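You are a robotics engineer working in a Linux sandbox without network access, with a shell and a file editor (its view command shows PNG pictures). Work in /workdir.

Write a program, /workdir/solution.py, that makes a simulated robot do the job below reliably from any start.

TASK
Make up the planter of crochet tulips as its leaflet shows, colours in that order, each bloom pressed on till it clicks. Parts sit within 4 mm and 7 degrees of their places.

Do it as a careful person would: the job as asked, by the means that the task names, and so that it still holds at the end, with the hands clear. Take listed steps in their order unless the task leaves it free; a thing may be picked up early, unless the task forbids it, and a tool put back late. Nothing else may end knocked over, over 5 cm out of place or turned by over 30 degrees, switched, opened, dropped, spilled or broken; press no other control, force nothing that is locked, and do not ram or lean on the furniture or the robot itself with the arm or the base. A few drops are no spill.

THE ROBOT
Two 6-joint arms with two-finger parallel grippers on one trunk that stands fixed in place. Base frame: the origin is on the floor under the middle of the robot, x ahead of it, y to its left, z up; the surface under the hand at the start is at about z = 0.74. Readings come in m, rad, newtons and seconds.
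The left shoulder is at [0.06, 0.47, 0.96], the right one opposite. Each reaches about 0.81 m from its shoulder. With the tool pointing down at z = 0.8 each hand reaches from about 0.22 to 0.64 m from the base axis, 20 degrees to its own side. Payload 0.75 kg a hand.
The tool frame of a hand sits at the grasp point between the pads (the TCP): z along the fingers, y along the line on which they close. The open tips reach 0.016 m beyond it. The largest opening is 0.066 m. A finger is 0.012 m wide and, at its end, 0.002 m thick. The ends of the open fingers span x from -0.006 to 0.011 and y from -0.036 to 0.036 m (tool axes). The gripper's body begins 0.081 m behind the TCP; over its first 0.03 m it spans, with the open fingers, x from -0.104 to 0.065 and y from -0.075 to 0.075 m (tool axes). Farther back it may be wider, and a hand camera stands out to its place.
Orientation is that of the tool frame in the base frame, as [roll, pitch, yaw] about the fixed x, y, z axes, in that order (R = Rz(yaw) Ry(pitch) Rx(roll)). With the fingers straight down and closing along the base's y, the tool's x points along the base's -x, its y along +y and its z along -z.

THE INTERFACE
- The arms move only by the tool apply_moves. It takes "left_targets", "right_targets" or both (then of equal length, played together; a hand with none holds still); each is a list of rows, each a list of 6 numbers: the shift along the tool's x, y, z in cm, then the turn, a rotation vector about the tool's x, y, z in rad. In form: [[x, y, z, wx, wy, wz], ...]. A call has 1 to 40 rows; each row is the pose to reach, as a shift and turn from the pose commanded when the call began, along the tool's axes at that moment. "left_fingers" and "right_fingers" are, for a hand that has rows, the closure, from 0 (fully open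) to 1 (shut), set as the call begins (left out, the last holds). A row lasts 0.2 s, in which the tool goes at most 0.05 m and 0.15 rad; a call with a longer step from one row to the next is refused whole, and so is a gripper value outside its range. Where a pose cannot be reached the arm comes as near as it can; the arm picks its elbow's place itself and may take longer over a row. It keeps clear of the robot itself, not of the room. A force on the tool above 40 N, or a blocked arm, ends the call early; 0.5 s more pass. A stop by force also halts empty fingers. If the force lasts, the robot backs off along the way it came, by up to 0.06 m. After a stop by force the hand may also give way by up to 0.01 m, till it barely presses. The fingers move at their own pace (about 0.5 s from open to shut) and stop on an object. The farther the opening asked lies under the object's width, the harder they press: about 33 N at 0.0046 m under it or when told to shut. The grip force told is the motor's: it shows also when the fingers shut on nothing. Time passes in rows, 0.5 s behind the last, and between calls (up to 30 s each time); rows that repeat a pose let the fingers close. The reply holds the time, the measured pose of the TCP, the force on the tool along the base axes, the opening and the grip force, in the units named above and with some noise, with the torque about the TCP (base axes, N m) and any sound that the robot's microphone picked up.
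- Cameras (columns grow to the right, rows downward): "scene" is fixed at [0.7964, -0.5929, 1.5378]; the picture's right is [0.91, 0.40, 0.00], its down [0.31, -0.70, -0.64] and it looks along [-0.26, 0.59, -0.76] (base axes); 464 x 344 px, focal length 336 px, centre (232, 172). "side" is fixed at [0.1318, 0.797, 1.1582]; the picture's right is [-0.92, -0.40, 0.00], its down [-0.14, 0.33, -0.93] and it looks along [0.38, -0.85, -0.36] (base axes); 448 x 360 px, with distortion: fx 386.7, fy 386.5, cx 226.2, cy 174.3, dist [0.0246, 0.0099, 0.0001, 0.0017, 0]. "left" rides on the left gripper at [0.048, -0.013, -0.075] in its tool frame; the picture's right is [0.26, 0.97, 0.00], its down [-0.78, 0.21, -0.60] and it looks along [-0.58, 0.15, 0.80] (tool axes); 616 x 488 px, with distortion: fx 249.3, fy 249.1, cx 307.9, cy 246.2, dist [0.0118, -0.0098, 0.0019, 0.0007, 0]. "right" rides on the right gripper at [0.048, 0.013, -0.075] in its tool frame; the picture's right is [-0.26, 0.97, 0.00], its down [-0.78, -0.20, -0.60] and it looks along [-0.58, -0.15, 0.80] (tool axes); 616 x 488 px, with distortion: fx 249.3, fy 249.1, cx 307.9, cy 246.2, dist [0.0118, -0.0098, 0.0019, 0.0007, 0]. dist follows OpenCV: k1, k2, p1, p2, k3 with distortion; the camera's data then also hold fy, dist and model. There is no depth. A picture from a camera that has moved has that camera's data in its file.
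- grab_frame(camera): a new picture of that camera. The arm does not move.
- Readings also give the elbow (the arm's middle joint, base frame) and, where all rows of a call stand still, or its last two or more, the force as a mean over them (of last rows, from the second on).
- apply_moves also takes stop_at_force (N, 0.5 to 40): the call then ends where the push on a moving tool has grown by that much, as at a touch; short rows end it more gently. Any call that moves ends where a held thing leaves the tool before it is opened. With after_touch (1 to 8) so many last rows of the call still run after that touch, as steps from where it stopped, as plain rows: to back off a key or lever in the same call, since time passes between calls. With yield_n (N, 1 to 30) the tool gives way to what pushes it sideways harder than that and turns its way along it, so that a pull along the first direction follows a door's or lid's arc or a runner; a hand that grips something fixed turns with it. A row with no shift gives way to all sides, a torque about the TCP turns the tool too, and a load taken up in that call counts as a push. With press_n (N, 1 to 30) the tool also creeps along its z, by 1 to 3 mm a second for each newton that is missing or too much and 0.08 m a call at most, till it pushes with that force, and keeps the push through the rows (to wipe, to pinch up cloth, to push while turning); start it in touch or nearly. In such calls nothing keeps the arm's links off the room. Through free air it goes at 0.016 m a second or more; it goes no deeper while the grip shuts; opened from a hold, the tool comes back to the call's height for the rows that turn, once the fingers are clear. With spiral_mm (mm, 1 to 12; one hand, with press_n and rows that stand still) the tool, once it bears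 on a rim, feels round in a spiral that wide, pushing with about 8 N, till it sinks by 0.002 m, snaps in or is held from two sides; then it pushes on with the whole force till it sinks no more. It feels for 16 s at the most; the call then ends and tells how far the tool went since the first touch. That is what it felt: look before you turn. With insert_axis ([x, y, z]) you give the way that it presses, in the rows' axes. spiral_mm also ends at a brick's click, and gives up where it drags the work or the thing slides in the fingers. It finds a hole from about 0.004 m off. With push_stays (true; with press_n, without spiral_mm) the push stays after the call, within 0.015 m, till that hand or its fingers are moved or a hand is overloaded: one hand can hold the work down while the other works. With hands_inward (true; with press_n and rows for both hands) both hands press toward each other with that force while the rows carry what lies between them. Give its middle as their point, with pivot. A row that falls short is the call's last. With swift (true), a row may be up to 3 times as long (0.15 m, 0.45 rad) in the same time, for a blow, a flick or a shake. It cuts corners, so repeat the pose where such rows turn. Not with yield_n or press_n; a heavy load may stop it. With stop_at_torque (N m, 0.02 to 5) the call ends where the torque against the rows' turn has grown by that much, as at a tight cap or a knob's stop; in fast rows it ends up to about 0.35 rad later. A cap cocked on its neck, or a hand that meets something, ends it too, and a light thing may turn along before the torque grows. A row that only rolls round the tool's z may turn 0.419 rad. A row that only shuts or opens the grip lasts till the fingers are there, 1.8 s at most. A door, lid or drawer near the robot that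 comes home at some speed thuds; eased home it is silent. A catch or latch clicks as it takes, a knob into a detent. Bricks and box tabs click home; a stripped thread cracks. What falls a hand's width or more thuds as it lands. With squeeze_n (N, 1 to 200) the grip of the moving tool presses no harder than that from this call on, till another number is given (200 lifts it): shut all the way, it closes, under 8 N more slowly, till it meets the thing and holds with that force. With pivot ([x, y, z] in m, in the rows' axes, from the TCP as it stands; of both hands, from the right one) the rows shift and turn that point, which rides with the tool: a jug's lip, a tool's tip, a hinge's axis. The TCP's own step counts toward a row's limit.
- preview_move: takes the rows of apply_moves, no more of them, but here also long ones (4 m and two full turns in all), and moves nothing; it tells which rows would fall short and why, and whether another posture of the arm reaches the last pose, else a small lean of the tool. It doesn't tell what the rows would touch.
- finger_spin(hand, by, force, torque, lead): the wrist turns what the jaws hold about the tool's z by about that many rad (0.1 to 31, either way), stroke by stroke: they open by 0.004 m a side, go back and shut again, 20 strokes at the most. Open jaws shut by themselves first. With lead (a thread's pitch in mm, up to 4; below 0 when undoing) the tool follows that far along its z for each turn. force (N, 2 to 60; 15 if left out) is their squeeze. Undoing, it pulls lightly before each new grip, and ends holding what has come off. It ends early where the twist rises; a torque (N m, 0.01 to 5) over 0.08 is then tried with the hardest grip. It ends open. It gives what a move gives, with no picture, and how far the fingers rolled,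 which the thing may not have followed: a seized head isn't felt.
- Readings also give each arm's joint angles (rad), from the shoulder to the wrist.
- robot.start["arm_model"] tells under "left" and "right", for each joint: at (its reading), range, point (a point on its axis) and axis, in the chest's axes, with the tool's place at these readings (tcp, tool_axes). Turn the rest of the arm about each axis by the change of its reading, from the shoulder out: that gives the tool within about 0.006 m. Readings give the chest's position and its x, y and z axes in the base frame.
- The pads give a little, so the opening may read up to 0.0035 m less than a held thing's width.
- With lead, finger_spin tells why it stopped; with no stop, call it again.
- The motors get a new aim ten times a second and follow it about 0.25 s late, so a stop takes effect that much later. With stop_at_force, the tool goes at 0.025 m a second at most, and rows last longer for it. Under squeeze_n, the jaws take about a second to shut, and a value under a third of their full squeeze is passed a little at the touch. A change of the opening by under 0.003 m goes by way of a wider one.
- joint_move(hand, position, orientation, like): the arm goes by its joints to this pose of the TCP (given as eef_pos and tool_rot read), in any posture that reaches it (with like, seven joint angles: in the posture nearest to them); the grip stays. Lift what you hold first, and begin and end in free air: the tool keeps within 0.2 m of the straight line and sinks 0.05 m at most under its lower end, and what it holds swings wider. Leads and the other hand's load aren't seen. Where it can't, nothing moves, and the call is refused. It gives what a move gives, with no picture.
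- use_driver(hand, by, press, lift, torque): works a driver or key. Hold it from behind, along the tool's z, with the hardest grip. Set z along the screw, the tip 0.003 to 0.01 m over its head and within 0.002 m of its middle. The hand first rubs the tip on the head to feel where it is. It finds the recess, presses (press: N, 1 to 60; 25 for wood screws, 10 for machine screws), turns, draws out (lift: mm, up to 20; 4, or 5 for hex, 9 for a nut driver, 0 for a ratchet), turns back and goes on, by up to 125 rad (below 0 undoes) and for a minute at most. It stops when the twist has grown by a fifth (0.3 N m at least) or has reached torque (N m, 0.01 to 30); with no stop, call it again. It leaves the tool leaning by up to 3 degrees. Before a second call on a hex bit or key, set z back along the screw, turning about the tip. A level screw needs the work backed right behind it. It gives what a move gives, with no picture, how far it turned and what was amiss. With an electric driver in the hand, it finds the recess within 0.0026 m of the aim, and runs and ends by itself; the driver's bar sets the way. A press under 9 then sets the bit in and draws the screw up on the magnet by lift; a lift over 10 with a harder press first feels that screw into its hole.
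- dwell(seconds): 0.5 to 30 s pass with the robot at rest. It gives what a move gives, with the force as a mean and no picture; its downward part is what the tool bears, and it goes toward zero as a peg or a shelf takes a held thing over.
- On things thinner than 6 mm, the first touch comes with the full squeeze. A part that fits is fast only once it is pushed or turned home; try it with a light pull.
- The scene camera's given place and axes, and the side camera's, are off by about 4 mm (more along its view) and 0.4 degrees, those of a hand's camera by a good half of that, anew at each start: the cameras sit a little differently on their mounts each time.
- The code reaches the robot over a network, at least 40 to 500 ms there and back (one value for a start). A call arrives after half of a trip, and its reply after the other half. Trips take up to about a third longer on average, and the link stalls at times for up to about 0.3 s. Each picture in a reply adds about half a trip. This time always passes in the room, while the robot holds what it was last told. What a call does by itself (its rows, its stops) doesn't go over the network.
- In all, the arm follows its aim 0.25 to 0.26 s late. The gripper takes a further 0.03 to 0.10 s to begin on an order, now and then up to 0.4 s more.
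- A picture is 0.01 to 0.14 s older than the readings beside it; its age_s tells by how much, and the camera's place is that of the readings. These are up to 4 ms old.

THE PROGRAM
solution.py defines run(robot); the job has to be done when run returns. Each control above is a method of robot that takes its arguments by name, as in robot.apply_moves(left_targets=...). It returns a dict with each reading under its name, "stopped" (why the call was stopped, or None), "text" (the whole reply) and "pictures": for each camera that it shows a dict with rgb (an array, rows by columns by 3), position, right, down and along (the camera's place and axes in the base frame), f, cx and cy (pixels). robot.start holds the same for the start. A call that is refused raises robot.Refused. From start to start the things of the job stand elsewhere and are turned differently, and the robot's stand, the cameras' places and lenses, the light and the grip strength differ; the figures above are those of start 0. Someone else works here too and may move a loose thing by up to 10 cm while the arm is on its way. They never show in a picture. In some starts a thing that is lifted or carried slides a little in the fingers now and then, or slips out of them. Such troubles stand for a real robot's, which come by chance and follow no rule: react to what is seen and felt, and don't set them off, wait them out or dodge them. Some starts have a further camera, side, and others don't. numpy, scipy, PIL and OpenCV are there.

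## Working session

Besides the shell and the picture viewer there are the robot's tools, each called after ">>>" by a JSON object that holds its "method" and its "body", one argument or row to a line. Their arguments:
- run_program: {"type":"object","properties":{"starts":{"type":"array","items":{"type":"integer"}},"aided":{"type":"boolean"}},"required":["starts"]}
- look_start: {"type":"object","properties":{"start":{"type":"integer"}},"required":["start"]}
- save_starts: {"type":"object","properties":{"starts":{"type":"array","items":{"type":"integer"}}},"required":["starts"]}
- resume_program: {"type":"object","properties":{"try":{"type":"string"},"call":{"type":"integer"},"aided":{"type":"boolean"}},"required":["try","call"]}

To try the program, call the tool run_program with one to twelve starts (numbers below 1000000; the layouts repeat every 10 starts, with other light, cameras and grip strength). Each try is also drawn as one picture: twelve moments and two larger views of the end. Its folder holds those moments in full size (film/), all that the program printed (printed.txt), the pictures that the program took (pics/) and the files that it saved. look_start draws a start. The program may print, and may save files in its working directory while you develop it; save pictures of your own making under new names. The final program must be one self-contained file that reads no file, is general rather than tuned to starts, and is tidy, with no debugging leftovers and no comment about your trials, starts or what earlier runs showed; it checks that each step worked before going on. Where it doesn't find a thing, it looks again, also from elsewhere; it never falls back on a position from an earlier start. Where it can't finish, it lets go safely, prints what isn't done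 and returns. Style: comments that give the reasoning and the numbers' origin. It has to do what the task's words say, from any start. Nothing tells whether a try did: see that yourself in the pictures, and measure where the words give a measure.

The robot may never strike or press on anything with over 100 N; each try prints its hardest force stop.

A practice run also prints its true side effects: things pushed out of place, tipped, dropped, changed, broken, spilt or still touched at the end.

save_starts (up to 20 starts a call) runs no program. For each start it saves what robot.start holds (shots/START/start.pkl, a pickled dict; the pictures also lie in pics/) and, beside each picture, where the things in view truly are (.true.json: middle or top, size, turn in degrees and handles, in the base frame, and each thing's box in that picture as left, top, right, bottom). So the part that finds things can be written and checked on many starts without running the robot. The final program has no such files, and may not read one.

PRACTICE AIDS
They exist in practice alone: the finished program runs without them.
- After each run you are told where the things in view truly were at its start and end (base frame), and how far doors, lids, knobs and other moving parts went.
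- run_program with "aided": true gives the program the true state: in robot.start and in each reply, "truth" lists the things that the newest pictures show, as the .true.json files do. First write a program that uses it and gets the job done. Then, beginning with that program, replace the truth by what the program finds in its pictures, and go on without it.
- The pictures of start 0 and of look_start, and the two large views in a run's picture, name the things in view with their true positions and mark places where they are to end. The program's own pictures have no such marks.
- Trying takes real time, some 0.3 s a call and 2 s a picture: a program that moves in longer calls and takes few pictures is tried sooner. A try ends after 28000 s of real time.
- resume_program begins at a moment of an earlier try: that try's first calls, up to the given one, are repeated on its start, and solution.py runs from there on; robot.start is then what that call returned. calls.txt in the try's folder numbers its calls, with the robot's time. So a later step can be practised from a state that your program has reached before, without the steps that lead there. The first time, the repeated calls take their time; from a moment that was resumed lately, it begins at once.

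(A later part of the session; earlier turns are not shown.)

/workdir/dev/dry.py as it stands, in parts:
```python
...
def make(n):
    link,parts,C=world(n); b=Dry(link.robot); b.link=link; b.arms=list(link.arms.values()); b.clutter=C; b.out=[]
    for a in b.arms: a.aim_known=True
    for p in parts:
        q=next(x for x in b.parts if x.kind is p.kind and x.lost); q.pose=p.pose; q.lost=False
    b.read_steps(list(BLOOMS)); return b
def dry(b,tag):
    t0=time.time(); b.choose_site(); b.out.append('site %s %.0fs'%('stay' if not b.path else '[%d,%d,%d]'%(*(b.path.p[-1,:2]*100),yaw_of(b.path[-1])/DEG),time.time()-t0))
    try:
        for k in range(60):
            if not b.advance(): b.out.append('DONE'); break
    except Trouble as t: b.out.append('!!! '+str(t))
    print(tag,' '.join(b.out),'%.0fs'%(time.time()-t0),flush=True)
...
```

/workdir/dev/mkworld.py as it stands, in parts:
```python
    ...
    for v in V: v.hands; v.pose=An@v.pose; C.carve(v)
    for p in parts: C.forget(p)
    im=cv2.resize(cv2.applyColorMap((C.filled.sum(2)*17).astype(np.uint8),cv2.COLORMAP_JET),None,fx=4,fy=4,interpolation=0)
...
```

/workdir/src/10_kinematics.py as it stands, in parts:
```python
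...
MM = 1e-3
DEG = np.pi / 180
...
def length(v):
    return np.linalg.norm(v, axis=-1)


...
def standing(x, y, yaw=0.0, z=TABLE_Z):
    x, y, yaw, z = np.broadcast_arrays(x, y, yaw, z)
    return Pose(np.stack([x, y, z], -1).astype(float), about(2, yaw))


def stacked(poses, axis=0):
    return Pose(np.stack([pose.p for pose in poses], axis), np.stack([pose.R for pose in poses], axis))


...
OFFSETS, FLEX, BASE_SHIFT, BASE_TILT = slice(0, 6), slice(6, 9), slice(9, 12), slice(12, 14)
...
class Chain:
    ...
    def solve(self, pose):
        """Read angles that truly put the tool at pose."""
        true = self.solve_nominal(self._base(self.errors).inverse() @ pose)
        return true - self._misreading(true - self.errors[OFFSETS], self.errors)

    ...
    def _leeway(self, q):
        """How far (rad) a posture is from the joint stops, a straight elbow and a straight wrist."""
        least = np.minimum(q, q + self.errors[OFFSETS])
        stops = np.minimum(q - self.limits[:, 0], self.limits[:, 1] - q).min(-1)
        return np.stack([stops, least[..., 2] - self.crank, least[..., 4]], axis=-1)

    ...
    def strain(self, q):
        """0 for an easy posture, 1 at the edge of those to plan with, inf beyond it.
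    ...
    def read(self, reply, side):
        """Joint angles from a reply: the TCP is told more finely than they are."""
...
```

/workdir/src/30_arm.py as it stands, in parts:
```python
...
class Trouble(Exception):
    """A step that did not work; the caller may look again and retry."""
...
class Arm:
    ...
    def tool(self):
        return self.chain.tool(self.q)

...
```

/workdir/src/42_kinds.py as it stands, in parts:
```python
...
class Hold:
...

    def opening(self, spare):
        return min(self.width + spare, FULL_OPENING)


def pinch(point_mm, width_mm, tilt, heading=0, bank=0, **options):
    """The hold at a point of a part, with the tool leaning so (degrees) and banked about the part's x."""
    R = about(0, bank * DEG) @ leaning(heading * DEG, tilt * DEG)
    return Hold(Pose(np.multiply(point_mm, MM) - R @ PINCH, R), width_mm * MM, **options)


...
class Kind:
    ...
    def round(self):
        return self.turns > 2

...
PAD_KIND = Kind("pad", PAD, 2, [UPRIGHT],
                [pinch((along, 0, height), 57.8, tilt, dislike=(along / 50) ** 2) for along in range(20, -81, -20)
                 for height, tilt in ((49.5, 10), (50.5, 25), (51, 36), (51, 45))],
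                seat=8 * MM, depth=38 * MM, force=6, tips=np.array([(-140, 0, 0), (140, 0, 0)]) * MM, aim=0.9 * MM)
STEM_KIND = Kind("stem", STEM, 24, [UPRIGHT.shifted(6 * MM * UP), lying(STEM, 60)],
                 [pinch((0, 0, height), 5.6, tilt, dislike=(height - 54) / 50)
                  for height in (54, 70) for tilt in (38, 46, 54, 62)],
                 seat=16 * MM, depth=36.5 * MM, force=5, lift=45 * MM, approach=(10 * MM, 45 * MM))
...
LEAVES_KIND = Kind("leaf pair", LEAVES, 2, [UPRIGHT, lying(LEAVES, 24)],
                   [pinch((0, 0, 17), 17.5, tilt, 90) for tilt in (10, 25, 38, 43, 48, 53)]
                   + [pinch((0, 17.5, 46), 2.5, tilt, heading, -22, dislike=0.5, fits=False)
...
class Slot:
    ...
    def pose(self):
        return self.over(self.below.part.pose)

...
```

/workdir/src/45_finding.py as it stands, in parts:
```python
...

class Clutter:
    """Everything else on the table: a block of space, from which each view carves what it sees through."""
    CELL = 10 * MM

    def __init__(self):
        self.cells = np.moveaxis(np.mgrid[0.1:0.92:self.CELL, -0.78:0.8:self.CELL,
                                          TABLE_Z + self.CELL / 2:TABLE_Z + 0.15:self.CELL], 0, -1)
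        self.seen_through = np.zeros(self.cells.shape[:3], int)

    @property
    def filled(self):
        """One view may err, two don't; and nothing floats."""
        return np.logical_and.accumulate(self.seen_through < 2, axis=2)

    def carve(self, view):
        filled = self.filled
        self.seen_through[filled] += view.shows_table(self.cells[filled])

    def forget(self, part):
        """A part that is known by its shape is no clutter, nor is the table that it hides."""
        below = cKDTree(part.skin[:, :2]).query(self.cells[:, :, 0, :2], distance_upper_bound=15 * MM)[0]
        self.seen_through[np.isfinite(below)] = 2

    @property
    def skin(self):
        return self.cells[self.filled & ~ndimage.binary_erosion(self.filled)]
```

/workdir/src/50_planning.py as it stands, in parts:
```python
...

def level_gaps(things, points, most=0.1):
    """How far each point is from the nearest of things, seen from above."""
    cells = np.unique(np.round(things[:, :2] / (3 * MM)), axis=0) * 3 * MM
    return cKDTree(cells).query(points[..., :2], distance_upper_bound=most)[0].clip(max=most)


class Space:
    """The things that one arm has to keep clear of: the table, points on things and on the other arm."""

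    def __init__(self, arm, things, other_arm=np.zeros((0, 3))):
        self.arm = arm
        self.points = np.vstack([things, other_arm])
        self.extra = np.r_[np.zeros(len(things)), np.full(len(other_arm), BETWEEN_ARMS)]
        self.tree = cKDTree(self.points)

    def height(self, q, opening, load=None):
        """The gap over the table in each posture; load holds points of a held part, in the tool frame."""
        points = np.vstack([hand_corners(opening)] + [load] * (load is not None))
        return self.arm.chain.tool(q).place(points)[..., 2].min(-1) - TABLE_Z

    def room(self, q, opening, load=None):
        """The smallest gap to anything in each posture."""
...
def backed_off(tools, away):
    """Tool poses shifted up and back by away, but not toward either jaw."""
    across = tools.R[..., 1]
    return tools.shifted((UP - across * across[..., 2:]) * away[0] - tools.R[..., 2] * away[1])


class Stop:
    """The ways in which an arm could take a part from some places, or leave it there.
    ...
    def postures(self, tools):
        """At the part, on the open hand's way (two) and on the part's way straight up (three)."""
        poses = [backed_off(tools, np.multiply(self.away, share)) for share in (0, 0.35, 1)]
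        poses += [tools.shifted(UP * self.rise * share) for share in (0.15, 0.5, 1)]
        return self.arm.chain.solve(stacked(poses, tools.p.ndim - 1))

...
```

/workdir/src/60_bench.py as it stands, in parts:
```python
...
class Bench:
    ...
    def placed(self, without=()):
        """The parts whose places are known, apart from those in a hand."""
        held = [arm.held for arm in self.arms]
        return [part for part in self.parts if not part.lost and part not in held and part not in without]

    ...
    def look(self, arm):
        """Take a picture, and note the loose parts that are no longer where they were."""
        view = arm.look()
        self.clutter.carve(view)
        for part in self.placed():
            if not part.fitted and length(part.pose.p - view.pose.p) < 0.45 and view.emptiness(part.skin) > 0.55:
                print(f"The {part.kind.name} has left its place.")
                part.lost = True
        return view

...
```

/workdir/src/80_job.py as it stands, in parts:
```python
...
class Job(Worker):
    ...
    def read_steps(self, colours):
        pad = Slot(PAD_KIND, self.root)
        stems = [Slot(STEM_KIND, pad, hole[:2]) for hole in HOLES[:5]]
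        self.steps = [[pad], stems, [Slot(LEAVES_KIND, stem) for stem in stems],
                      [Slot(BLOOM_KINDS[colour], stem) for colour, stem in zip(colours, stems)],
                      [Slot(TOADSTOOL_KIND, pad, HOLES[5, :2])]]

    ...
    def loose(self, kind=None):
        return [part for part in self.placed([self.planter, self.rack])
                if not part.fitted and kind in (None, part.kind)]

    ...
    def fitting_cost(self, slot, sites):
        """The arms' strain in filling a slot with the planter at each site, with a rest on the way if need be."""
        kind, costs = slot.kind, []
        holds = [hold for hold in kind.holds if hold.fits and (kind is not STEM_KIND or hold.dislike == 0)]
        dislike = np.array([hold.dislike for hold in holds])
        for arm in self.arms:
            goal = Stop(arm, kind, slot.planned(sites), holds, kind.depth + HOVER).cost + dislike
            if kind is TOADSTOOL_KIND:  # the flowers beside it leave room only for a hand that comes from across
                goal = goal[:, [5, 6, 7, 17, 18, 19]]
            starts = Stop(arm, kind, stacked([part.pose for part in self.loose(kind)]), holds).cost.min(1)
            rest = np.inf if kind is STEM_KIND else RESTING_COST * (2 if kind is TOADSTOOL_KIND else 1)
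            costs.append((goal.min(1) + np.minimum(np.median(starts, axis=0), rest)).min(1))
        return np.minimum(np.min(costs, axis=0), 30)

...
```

```bash
cd /workdir; export OMP_NUM_THREADS=1 OPENBLAS_NUM_THREADS=1; python3 - <<'EOF'
p='/workdir/src/45_finding.py'; s=open(p).read()
a=s.index('    def forget('); b=s.index('    @property\n    def skin',a)
s=s[:a]+'''    def forget(self, parts):
        """Parts that are known by their shapes are no clutter, nor are the strips of table that they hide."""
        gaps = level_gaps(np.vstack([part.skin for part in parts]), self.cells[:, :, 0])
        self.seen_through[gaps < 15 * MM] = 2
        patches, count = ndimage.label(self.filled[..., 0])
        self.seen_through[ndimage.maximum(gaps, patches, np.arange(count + 1))[patches] < 45 * MM] = 2

'''+s[b:]
q=open('/workdir/src/50_planning.py').read(); a=q.index('def level_gaps'); b=q.index('class Space:')
s=s.replace('class Clutter:',q[a:b]+'class Clutter:'); open('/workdir/src/50_planning.py','w').write(q[:a]+q[b:])
open(p,'w').write(s)
p='/workdir/src/60_bench.py'; s=open(p).read()
s=s.replace('''        for part in self.placed():
            self.clutter.forget(part)
''','''        self.clutter.forget(self.placed())
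''')
open(p,'w').write(s)
p='/workdir/dev/dry.py'; s=open(p).read()
s=s.replace("    b.read_steps(","    C.forget(b.placed()); b.read_steps(")
open(p,'w').write(s)
EOF
sed -i 's/    for p in parts: C.forget(p)/    C.forget(parts)/' dev/mkworld.py
cat > dry2.sh <<'EOF'
export OMP_NUM_THREADS=1 OPENBLAS_NUM_THREADS=1
timeout 560 python3 dev/dry.py 1 2 3 4 5 > /tmp/o1 2>&1 & timeout 560 python3 dev/dry.py 6 7 8 9 10 > /tmp/o2 2>&1; wait; cat /tmp/o1 /tmp/o2
EOF
V=1 sh dry2.sh
```

```text
6 site [46,-4,52] 19s pi>[49,-40]:R2.7h-45t35 pa>[26,-40]:R3.0h98t25 DRAG:R2.0@0[46,-4,52] pa:R2.4h52t24 (22,87) st:L0.5h-82t45 (17,104) st:L0.3h-67t37 (21,74) st:L0.3h-22t54 (17,104) st:L0.3h-67t37 (26,89) st:L0.6h-22t38 (21,104) le:L2.7h-37t38 (21,89) le:L2.6h-37t38 (21,134) le:L3.3h-37t38 (21,134) le:L3.3h-37t25 (21,118) le>[54,38]:L6.7h53t49 le:L2.8h-37t38 (21,134) re:R0.8h52t45 (21,104) ye:R0.2h67t45 (21,119) pu:R0.1h52t35 (21,103) wh:R0.0h67t35 (21,118) pi:R0.1h82t35 (21,88) to:L0.8h-37t65 (17,105) DONE 394s
7 site [32,6,90] 18s pa>[30,-40]:R2.5h-87t10 ye>[51,-41]:R2.9h98t35 !!! there is no way to move the purple bloom 37s
```

```bash
cd /workdir; export OMP_NUM_THREADS=1 OPENBLAS_NUM_THREADS=1; cat > /tmp/t.py <<'EOF'
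__name__='x'; exec(open('/workdir/dev/dry.py').read())
import cProfile,pstats,signal
b=make(int(sys.argv[1]))
def h(*a): raise Trouble('time')
signal.signal(signal.SIGALRM,h); signal.alarm(int(sys.argv[2]))
pr=cProfile.Profile(); pr.enable(); dry(b,0); pr.disable(); pstats.Stats(pr).sort_stats('cumtime').print_stats(28)
EOF
python3 /tmp/t.py 1 100 | cut -c1-150 | sed 's#/workdir/src/##'
```

```text
0 site [52,6,100] 25s pa>[28,10]:L2.6 DRAG:L2.0@40[52,6,100] pa:L2.7 (22,99) st:L0.6 (17,102) st:L0.3 (21,87) st:L0.3 (21,87) st:L0.3 (17,117) st:L0.4
         19525861 function calls (19525423 primitive calls) in 99.968 seconds

   Ordered by: cumulative time
   List reduced from 557 to 28 due to restriction <28>

   ncalls  tottime  percall  cumtime  percall filename:lineno(function)
        1    0.001    0.001  100.001  100.001 <string>:37(dry)
       10    0.001    0.000   75.312    7.531 80_job.py:189(advance)
       20    0.001    0.000   68.958    3.448 80_job.py:144(plan)
       22    1.637    0.074   65.206    2.964 50_planning.py:176(first_move)
    11873   11.631    0.001   54.552    0.005 50_planning.py:54(room)
     5690    0.104    0.000   53.527    0.009 50_planning.py:157(check)
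   376796   33.066    0.000   33.066    0.000 {method 'reduce' of 'numpy.ufunc' objects}
     5850    0.124    0.000   26.597    0.005 50_planning.py:151(postures)
    30873    0.418    0.000   26.170    0.001 10_kinematics.py:216(_misreading)
      160    0.247    0.002   26.102    0.163 50_planning.py:136(__init__)
    30873    0.441    0.000   25.736    0.001 10_kinematics.py:208(weight_torque)
     6182    0.188    0.000   25.619    0.004 10_kinematics.py:238(solve)
        1    0.015    0.015   24.688   24.688 80_job.py:46(choose_site)
       17    0.021    0.001   23.533    1.384 80_job.py:77(fitting_cost)
    34571    0.038    0.000   18.217    0.001 {method 'sum' of 'numpy.ndarray' objects}
    30873    0.209    0.000   17.478    0.001 {built-in method builtins.sum}
   123490    1.029    0.000   17.269    0.000 10_kinematics.py:213(<genexpr>)
    92618    2.109    0.000   16.163    0.000 10_kinematics.py:197(_lever)
   218626    0.116    0.000   11.518    0.000 {method 'min' of 'numpy.ndarray' objects}
    67534    4.366    0.000    9.681    0.000 10_kinematics.py:180(links)
    24691    0.080    0.000    9.517    0.000 10_kinematics.py:230(tool)
    20986    0.541    0.000    6.503    0.000 50_planning.py:182(costs)
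    68735    0.054    0.000    6.258    0.000 17_shapes.py:24(gap)
        7    0.000    0.000    5.895    0.842 <string>:24(carry_out)
        7    0.000    0.000    5.895    0.842 80_job.py:169(carry_out)
```

```bash
cd /workdir; python3 - <<'EOF'
p='/workdir/src/80_job.py'; s=open(p).read()
s=s.replace('''        holds = [hold for hold in kind.holds if hold.fits and (kind is not STEM_KIND or hold.dislike == 0)]
''','''        holds = [hold for hold in kind.holds if hold.fits and hold.tilt == 45 and (kind is PAD_KIND or hold.dislike < 0.3)]
''')
s=s.replace('''            starts = Stop(arm, kind, stacked([part.pose for part in self.loose(kind)]), holds).cost.min(1)
''','''            starts = Stop(arm, kind, stacked([part.pose for part in self.loose(kind)]), holds).strain.min(1)
''').replace("holds, kind.depth + HOVER).cost + dislike","holds, kind.depth + HOVER).strain + dislike")
s=s.replace("np.minimum(np.median(starts, axis=0), rest)","np.minimum(starts.min(0), rest)")
open(p,'w').write(s)
p='/workdir/src/42_kinds.py'; s=open(p).read()
s=s.replace('''    def opening(self, spare):''','''    @property
    def tilt(self):
        return round(np.arccos(-self.tool.R[2, 2]) / DEG)

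    def opening(self, spare):''')
s=s.replace("for tilt in (38, 46, 54, 62)]","for tilt in (38, 45, 53, 62)]").replace("(10, 25, 38, 43, 48, 53)","(10, 25, 36, 40, 45, 52)")
open(p,'w').write(s)
EOF
V=1 sh dry2.sh
```

```text
1 site [52,6,100] 4s pa>[29,10]:L3.0h-91t45 DRAG:L2.0@40[52,6,100] pa:L2.7h-79t35 (22,99) st:L0.6h-19t61 (17,102) st:L0.3h-19t37 (21,87) st:L0.3h-79t37 (21,87) st:L0.3h-94t37 (17,117) st:L0.4h-109t37 (26,117) le:L1.9h10t44 (21,72) le:L2.1h10t44 (21,87) le>[26,-3]:L6.2h-126t49 le:R2.3h10t51 (17,91) le:L2.2h10t24 (26,71) le>[63,43]:L7.1h40t57 le:L2.7h10t51 (26,87) re>[31,-4]:R3.5h110t35 re:L0.0h-94t34 (21,116) ye:L0.3h25t34 (26,56) pu:R0.8h70t58 (21,106) wh:R0.2h55t45 (21,121) pi:R0.2h70t45 (21,91) to:R0.3h70t45 (21,91) DONE 23s
2 site stay 2s pa>[39,-1]:R5.3h-9t25 pa:L2.6h-3t35 (22,86) st:L0.3h12t38 (26,71) st:L0.3h-77t38 (17,116) st:L0.3h-107t62 (17,132) st:L0.3h12t38 (21,86) st:L0.3h-107t38 (26,116) le:L1.7h87t24 (26,63) le:L2.6h-92t52 (17,132) le>[40,38]:L5.4h-43t57 le:L2.0h-92t52 (17,132) le>[63,43]:L6.3h-36t49 le:L2.1h-92t36 (21,131) le>[58,39]:L6.6h-65t49 le:L2.1h-92t36 (21,131) wh:R1.8h57t57 (21,108) pu:R1.7h57t58 (21,108) ye:R2.1h57t51 (17,93) !!! there is no way to move the red bloom 28s
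3 site [44,7,87] 4s wh>[55,-19]:R2.9h-13t35 pa>[25,26]:L3.2h78t25 to>[60,46]:L4.2h-51t27 DRAG:L0.8@0[44,7,87] pa:L2.5h-92t35 (22,111) st:L0.3h-92t37 (17,113) st:L0.3h-107t37 (17,113) st:L0.3h-107t37 (17,113) st:L0.3h-122t37 (21,128) st:L0.3h-122t37 (26,128) le:L2.7h177t10 (21,144) le:L2.1h-2t44 (26,69) le>[39,57]:L5.3h55t49 le:L2.2h-2t51 (21,114) le>[49,47]:L6.2h48t49 le:L2.2h-2t51 (21,84) le>[48,53]:L7.6h32t66 le:L2.1h-2t35 (21,98) re:L0.1h-122t25 (21,127) pu:R0.3h57t44 (21,93) wh:R0.0h57t35 (21,93) pi:L0.2h-77t24 (21,97) !!! there is no way to move the yellow bloom 37s
4 site [56,13,95] 5s ye>[24,13]:L3.1h-146t25 !!! there is no way to move the red bloom 11s
5 site [52,-1,73] 3s pa>[26,6]:R3.6h109t25 DRAG:R1.6@-20[52,-1,73] pa:R2.6h73t36 (22,97) st:L1.2h-31t62 (17,100) st:L0.5h-76t52 (17,100) st:L0.4h-16t62 (21,100) st:L0.3h-16t38 (26,84) st:L0.5h-61t38 (21,84) le:L2.2h-16t35 (21,84) le:L2.3h-16t52 (21,115) le>[36,3]:L5.6h-87t49 le:R2.2h-16t45 (21,79) le>[56,35]:L5.8h38t57 le:L2.2h-16t35 (21,84) le>[59,31]:L7.6h23t49 le:L2.5h-16t51 (21,115) re:R2.6h43t57 (17,110) ye:L0.6h-1t44 (17,100) pu:R0.1h58t45 (21,94) wh:R0.0h28t34 (21,124) pi:R0.0h73t35 (17,109) to:R1.0h103t45 (21,109) DONE 23s
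6 site [46,-4,67] 3s pi>[23,-9]:R2.8h169t35 pa>[26,-40]:R3.7h98t25 DRAG:R1.8@0[46,-4,67] pa:R2.3h67t24 (22,87) st:L0.7h-82t52 (17,104) st:L0.4h-37t38 (21,89) st:L0.3h-67t37 (21,89) st:L0.3h-82t37 (21,89) st:L0.5h-67t61 (21,75) le:L2.1h-22t36 (21,89) le:L1.9h-22t45 (21,134) le:L3.7h-22t52 (17,134) le:L2.0h-22t36 (21,104) le>[50,35]:L6.7h60t49 le:L2.2h-22t52 (17,134) re:R0.5h37t52 (17,104) ye:R0.1h52t35 (21,88) pu:R0.0h67t35 (21,103) wh:R0.0h67t35 (21,103) pi:R0.0h82t35 (17,118) to:L3.1h-37t65 (17,105) DONE 21s
7 site [32,4,90] 3s ye>[33,-32]:R2.9h-37t35 pa>[26,-40]:R3.4h98t25 !!! there is no way to move the purple bloom 9s
8 site [38,1,81] 4s ye>[32,-27]:R2.8h-70t35 pi>[22,1]:R2.9h132t35 pa>[64,49]:L3.5h-14t25 le>[45,36]:L4.2h11t49 DRAG:R0.9@0[38,1,81] pa:L2.7h-98t36 (27,87) st:L0.3h-23t37 (21,90) st:L0.3h-113t37 (21,105) st:L0.3h-113t37 (21,105) st:L0.3h-128t37 (21,120) st:L0.3h-128t44 (21,134) le:L2.1h-8t44 (21,90) le:L2.2h-8t35 (21,105) le:L3.3h-8t44 (21,135) le:L2.1h-8t24 (21,119) le:L3.3h-8t9 (26,116) re:R1.4h36t58 (17,102) ye:R0.1h66t35 (21,86) wh:R0.0h81t35 (17,116) pi:L0.4h-83t34 (21,90) !!! there is no way to move the purple bloom 36s
9 site [30,6,89] 4s pi>[32,-22]:R3.0h101t35 pa>[29,48]:L3.4h-108t10 !!! there is no way to move the purple bloom 13s
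10 site [44,-1,71] 3s ye>[44,-31]:R2.8h-83t35 pa>[25,8]:R3.0h89t25 DRAG:R1.2@-19[44,-1,71] pa:R2.3h71t24 (22,91) st:L0.5h-33t44 (17,116) st:L0.3h-18t52 (17,116) st:L0.3h-78t38 (21,86) st:L0.3h-93t62 (17,101) st:L0.5h-93t45 (21,101) le:L2.6h-18t35 (21,101) le:L2.1h-18t44 (21,131) le:L3.1h-18t44 (21,131) le:L2.5h-18t24 (21,115) le>[59,31]:L6.9h23t49 le:L2.2h-18t51 (21,131) re:R0.8h41t51 (17,108) ye:R0.1h71t44 (17,108) pu:R0.0h71t34 (17,107) wh:R0.0h71t34 (17,107) pi:R0.0h71t34 (17,107) to:R1.2h116t64 (17,123) DONE 21s
```

```bash
cd /workdir; export OMP_NUM_THREADS=1 OPENBLAS_NUM_THREADS=1; cat > /tmp/t.py <<'EOF'
__name__='x'; exec(open('/workdir/dev/dry.py').read())
for n,name in ((3,'yellow bloom'),(2,'red bloom'),(8,'purple bloom'),(4,'red bloom'),(7,'purple bloom'),(9,'purple bloom'),(2,'pink bloom')):
    b=make(n); p=next(p for p in b.parts if p.kind.name==name); print(n,name,p.pose.p)
    for arm in b.arms:
        st=Stop(arm,p.kind,p.pose[None],p.kind.holds); ways=[tuple(w) for w in np.argwhere(np.isfinite(st.cost))]
        cl=Space(arm,b.clutter.skin); pa=Space(arm,np.vstack([x.skin for x in b.placed([p])])); out=[]
        for w in sorted(ways,key=lambda w:st.cost[w])[:7]:
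            q=st.postures(st.places[w[:2]]@st.holds[w[2]].tool)
            out.append('h%d t%d c%.1f cl%d pa%d'%(w[1]*15,st.holds[w[2]].tilt,st.cost[w],cl.room(q[:3],.049).min()*1e3,pa.room(q[:3],.049).min()*1e3))
        print('   ',arm.side,len(ways),' | '.join(out))
    c=b.clutter.skin; k=length(c[:,:2]-p.pose.p[:2])<.07; print('    clutter near',k.sum(),((c[k]-p.pose.p)*1e3).round()[np.argsort(length(c[k]-p.pose.p))[:5]].tolist())
EOF
python3 /tmp/t.py
```

```text
3 yellow bloom [ 0.72 -0.18  0.74]
    left 0 
    right 0 
    clutter near 0 []
2 red bloom [0.59 0.07 0.74]
    left 16 h330 t35 c0.7 cl11 pa0 | h315 t35 c0.7 cl11 pa3 | h300 t45 c0.7 cl11 pa-8 | h345 t45 c0.7 cl11 pa-1 | h300 t52 c0.8 cl11 pa-9 | h345 t52 c0.8 cl11 pa-3 | h300 t58 c0.9 cl9 pa-11
    right 0 
    clutter near 0 []
8 purple bloom [0.68 0.05 0.74]
    left 0 
    right 0 
    clutter near 90 [[64.0, -4.0, 5.0], [64.0, 6.0, 5.0], [64.0, -14.0, 5.0], [64.0, -4.0, 15.0], [64.0, 6.0, 15.0]]
4 red bloom [0.68 0.07 0.74]
    left 0 
    right 0 
    clutter near 132 [[55.0, 4.0, 5.0], [55.0, -6.0, 5.0], [55.0, 14.0, 5.0], [55.0, 4.0, 15.0], [55.0, -6.0, 15.0]]
7 purple bloom [ 0.63 -0.07  0.74]
    left 0 
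    right 7 h15 t45 c1.4 cl12 pa-9 | h45 t45 c1.5 cl12 pa-9 | h15 t52 c1.6 cl12 pa-10 | h15 t58 c1.6 cl10 pa-12 | h30 t45 c1.7 cl12 pa-9 | h45 t58 c1.8 cl10 pa-12 | h45 t52 c1.8 cl12 pa-11
    clutter near 128 [[57.0, -1.0, 4.0], [57.0, 9.0, 4.0], [57.0, -11.0, 4.0], [57.0, -1.0, 14.0], [57.0, 9.0, 14.0]]
9 purple bloom [ 0.65 -0.02  0.74]
    left 0 
    right 0 
    clutter near 0 []
2 pink bloom [ 0.74 -0.21  0.74]
    left 0 
    right 0 
    clutter near 111 [[-3.0, 40.0, 4.0], [7.0, 40.0, 4.0], [-3.0, 40.0, 14.0], [7.0, 40.0, 14.0], [17.0, 40.0, 4.0]]
```

```bash
cd /workdir; export OMP_NUM_THREADS=1 OPENBLAS_NUM_THREADS=1; cat > /tmp/t.py <<'EOF'
__name__='x'; exec(open('/workdir/dev/dry.py').read())
for n in range(1,11):
    b=make(n); d=sorted([(round(min(length((p.pose.p-a.chain.shoulder)[:2]) for a in b.arms),3),p.kind.name[:4]) for p in b.loose()])[::-1][:4]
    print(n,[(float(x),y) for x,y in d],[(a.chain.errors[OFFSETS][[2,4]]/DEG).round(1).tolist() for a in b.arms])
b=make(8); arm=b.arms[0]; c=arm.chain; c.errors[:]=0
for d in (.72,.735,.75,.765):
    print('d',d)
    for h,t in ((24,45),(24,52),(24,58),(27,63),(30,66)):
        out=[]
        for off in (0,7.5,15,22.5,30):
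            T=standing(.06+d,.47,off*DEG)@pinch((0,0,h),33,t).tool
            q=c.solve(stacked([T,backed_off(T,(.05,.01))])); L=c._leeway(q); out.append('e%.2f w%.2f/%.2f tw%4.1f/%4.1f'%(L[0,1],L[0,2],L[1,2],q[0,3],q[1,3]))
        print('  t',t,'cam %.0f'%(height(T,.049)*1e3),' | '.join(out))
print(c.limits)
EOF
python3 /tmp/t.py
```

```text
1 [(0.689, 'leaf'), (0.637, 'stem'), (0.629, 'red '), (0.596, 'stem')] [[0.1, -0.2], [0.2, -1.2]]
2 [(0.731, 'pink'), (0.702, 'leaf'), (0.701, 'yell'), (0.678, 'leaf')] [[0.8, -0.5], [-0.2, -2.7]]
3 [(0.72, 'yell'), (0.719, 'leaf'), (0.652, 'leaf'), (0.609, 'whit')] [[-0.7, 1.5], [-0.3, 2.6]]
4 [(0.736, 'red '), (0.641, 'leaf'), (0.631, 'stem'), (0.63, 'leaf')] [[0.2, 0.6], [0.4, 0.2]]
5 [(0.72, 'leaf'), (0.656, 'stem'), (0.629, 'leaf'), (0.619, 'stem')] [[0.3, -0.5], [-0.5, -0.3]]
6 [(0.698, 'leaf'), (0.668, 'stem'), (0.632, 'stem'), (0.597, 'stem')] [[0.0, -0.3], [-0.0, 0.3]]
7 [(0.718, 'leaf'), (0.7, 'purp'), (0.649, 'stem'), (0.61, 'stem')] [[0.4, 1.8], [0.3, 0.6]]
8 [(0.743, 'purp'), (0.699, 'toad'), (0.684, 'red '), (0.62, 'stem')] [[0.1, -0.7], [-0.3, -0.5]]
9 [(0.738, 'purp'), (0.687, 'leaf'), (0.682, 'toad'), (0.61, 'stem')] [[-0.0, 0.4], [0.2, -1.0]]
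10 [(0.713, 'leaf'), (0.656, 'stem'), (0.637, 'red '), (0.619, 'stem')] [[-0.1, 1.3], [-0.1, -0.0]]
d 0.72
  t 45 cam 12 e0.61 w0.40/0.45 tw 0.0/ 0.0 | e0.59 w0.43/0.48 tw 0.3/ 0.3 | e0.54 w0.51/0.56 tw 0.5/ 0.5 | e0.44 w0.63/0.67 tw 0.6/ 0.6 | e0.24 w0.81/0.82 tw 0.6/ 0.6
  t 52 cam 12 e0.76 w0.16/0.21 tw 0.0/ 0.0 | e0.74 w0.22/0.26 tw 0.6/ 0.5 | e0.69 w0.35/0.38 tw 0.9/ 0.8 | e0.60 w0.49/0.52 tw 0.9/ 0.9 | e0.46 w0.66/0.68 tw 0.9/ 0.9
  t 58 cam 10 e0.84 w0.02/0.03 tw 3.1/ 0.0 | e0.83 w0.15/0.15 tw 1.6/ 1.3 | e0.78 w0.29/0.31 tw 1.4/ 1.3 | e0.69 w0.45/0.46 tw 1.3/ 1.2 | e0.56 w0.61/0.63 tw 1.2/ 1.2
  t 63 cam 4 e0.90 w0.16/0.12 tw 3.1/ 3.1 | e0.88 w0.21/0.19 tw 2.3/ 2.1 | e0.83 w0.32/0.32 tw 1.9/ 1.7 | e0.75 w0.46/0.47 tw 1.6/ 1.5 | e0.61 w0.61/0.62 tw 1.4/ 1.4
  t 66 cam 2 e0.92 w0.24/0.20 tw 3.1/ 3.1 | e0.91 w0.27/0.25 tw 2.5/ 2.4 | e0.86 w0.37/0.35 tw 2.1/ 2.0 | e0.77 w0.48/0.49 tw 1.8/ 1.7 | e0.64 w0.62/0.63 tw 1.5/ 1.5
d 0.735
  t 45 cam 12 e0.41 w0.50/0.53 tw 0.0/ 0.0 | e0.39 w0.53/0.56 tw 0.2/ 0.2 | e0.30 w0.62/0.64 tw 0.4/ 0.4 | e0.00 w0.82/0.77 tw 0.5/ 0.5 | e0.00 w0.90/0.99 tw 0.6/ 0.5
  t 52 cam 12 e0.61 w0.24/0.28 tw 0.0/ 0.0 | e0.59 w0.29/0.32 tw 0.5/ 0.4 | e0.53 w0.40/0.43 tw 0.7/ 0.7 | e0.41 w0.56/0.57 tw 0.8/ 0.8 | e0.11 w0.77/0.75 tw 0.8/ 0.8
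  t 58 cam 10 e0.71 w0.05/0.09 tw 0.0/ 0.0 | e0.69 w0.16/0.18 tw 1.1/ 1.0 | e0.64 w0.31/0.33 tw 1.2/ 1.1 | e0.53 w0.47/0.49 tw 1.1/ 1.1 | e0.34 w0.65/0.66 tw 1.1/ 1.1
  t 63 cam 4 e0.78 w0.09/0.06 tw 3.1/ 3.1 | e0.76 w0.17/0.16 tw 2.0/ 1.9 | e0.70 w0.31/0.31 tw 1.7/ 1.6 | e0.60 w0.46/0.47 tw 1.4/ 1.4 | e0.43 w0.63/0.64 tw 1.3/ 1.3
  t 66 cam 2 e0.81 w0.17/0.14 tw 3.1/ 3.1 | e0.79 w0.23/0.21 tw 2.3/ 2.2 | e0.73 w0.34/0.33 tw 1.9/ 1.8 | e0.63 w0.47/0.48 tw 1.6/ 1.6 | e0.46 w0.63/0.64 tw 1.4/ 1.4
d 0.75
  t 45 cam 12 e0.00 w0.71/0.65 tw 0.0/ 0.0 | e0.00 w0.72/0.68 tw 0.2/ 0.2 | e0.00 w0.76/0.82 tw 0.3/ 0.3 | e0.00 w0.83/0.91 tw 0.5/ 0.4 | e0.00 w0.90/0.98 tw 0.6/ 0.5
  t 52 cam 12 e0.42 w0.34/0.36 tw 0.0/ 0.0 | e0.39 w0.39/0.40 tw 0.4/ 0.4 | e0.28 w0.50/0.50 tw 0.6/ 0.6 | e0.00 w0.71/0.66 tw 0.6/ 0.7 | e0.00 w0.81/0.89 tw 0.7/ 0.7
  t 58 cam 10 e0.56 w0.13/0.15 tw 0.0/ 0.0 | e0.53 w0.21/0.22 tw 0.8/ 0.7 | e0.46 w0.36/0.36 tw 0.9/ 0.9 | e0.29 w0.53/0.53 tw 0.9/ 1.0 | e0.00 w0.75/0.73 tw 0.9/ 0.9
  t 63 cam 4 e0.63 w0.02/0.00 tw 3.1/ 0.3 | e0.61 w0.15/0.16 tw 1.6/ 1.5 | e0.54 w0.31/0.32 tw 1.4/ 1.4 | e0.40 w0.48/0.48 tw 1.3/ 1.3 | e0.00 w0.71/0.67 tw 1.0/ 1.2
  t 66 cam 2 e0.67 w0.10/0.08 tw 3.1/ 3.1 | e0.65 w0.18/0.18 tw 2.0/ 2.0 | e0.58 w0.32/0.32 tw 1.7/ 1.6 | e0.45 w0.47/0.48 tw 1.4/ 1.4 | e0.14 w0.67/0.65 tw 1.2/ 1.3
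d 0.765
  t 45 cam 12 e0.00 w0.71/0.80 tw 0.0/ 0.0 | e0.00 w0.72/0.81 tw 0.2/ 0.2 | e0.00 w0.76/0.85 tw 0.3/ 0.3 | e0.00 w0.83/0.91 tw 0.5/ 0.4 | e0.00 w0.90/0.98 tw 0.6/ 0.5
  t 52 cam 12 e0.00 w0.55/0.47 tw 0.0/ 0.0 | e0.00 w0.57/0.51 tw 0.2/ 0.3 | e0.00 w0.63/0.64 tw 0.4/ 0.4 | e0.00 w0.71/0.79 tw 0.6/ 0.6 | e0.00 w0.81/0.89 tw 0.7/ 0.7
  t 58 cam 10 e0.33 w0.25/0.24 tw 0.0/ 0.0 | e0.29 w0.31/0.29 tw 0.5/ 0.5 | e0.11 w0.48/0.43 tw 0.7/ 0.8 | e0.00 w0.63/0.61 tw 0.8/ 0.8 | e0.00 w0.75/0.81 tw 0.9/ 0.8
  t 63 cam 4 e0.45 w0.08/0.08 tw 0.0/ 0.0 | e0.42 w0.18/0.18 tw 1.0/ 1.0 | e0.31 w0.35/0.34 tw 1.1/ 1.1 | e0.00 w0.57/0.52 tw 0.9/ 1.1 | e0.00 w0.71/0.77 tw 1.0/ 0.9
  t 66 cam 2 e0.50 w0.01/0.01 tw 3.1/ 3.1 | e0.47 w0.16/0.16 tw 1.5/ 1.5 | e0.38 w0.32/0.32 tw 1.3/ 1.4 | e0.09 w0.53/0.50 tw 1.1/ 1.3 | e0.00 w0.69/0.72 tw 1.1/ 1.1
[[-3.05  3.05]
 [-1.82  1.22]
 [ 0.03  3.11]
 [-3.05  3.05]
 [-1.83  2.2 ]
 [-3.05  3.05]]
```

```bash
cd /workdir && wc -l src/*.py dev/*.py && ls
```

```text
   283 src/10_kinematics.py
    44 src/15_colours.py
   135 src/17_shapes.py
   225 src/20_calibration.py
   258 src/30_arm.py
   130 src/40_fitting.py
   139 src/42_kinds.py
   131 src/45_finding.py
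   262 src/50_planning.py
   165 src/60_bench.py
   188 src/70_handling.py
   216 src/80_job.py
    63 dev/anch.py
    43 dev/anch0.py
    44 dev/ba_test.py
    38 dev/base0.py
     9 dev/cal_all.py
    45 dev/dry.py
    22 dev/e1.py
    15 dev/e10.py
    22 dev/e11.py
    25 dev/e2.py
    18 dev/e3.py
    36 dev/e4.py
    24 dev/e5.py
    10 dev/e6.py
    19 dev/e7.py
    23 dev/e8.py
    26 dev/e9.py
    51 dev/fit.py
    15 dev/g1.py
    61 dev/h.py
    19 dev/kin0.py
    18 dev/lay.py
    19 dev/mkworld.py
    18 dev/s1.py
    69 dev/sfm.py
    31 dev/shapefit.py
    10 dev/t.py
    18 dev/t6.py
    19 dev/t_cal.py
    12 dev/t_id.py
    11 dev/z.py
  3029 total
build.py
crop.py
data
dev
dry2.sh
geo.py
last.sh
lib.py
mont.py
pics
runs
shots
show.py
solution.py
src
start0
sv.py
tools_truth.py
v
```

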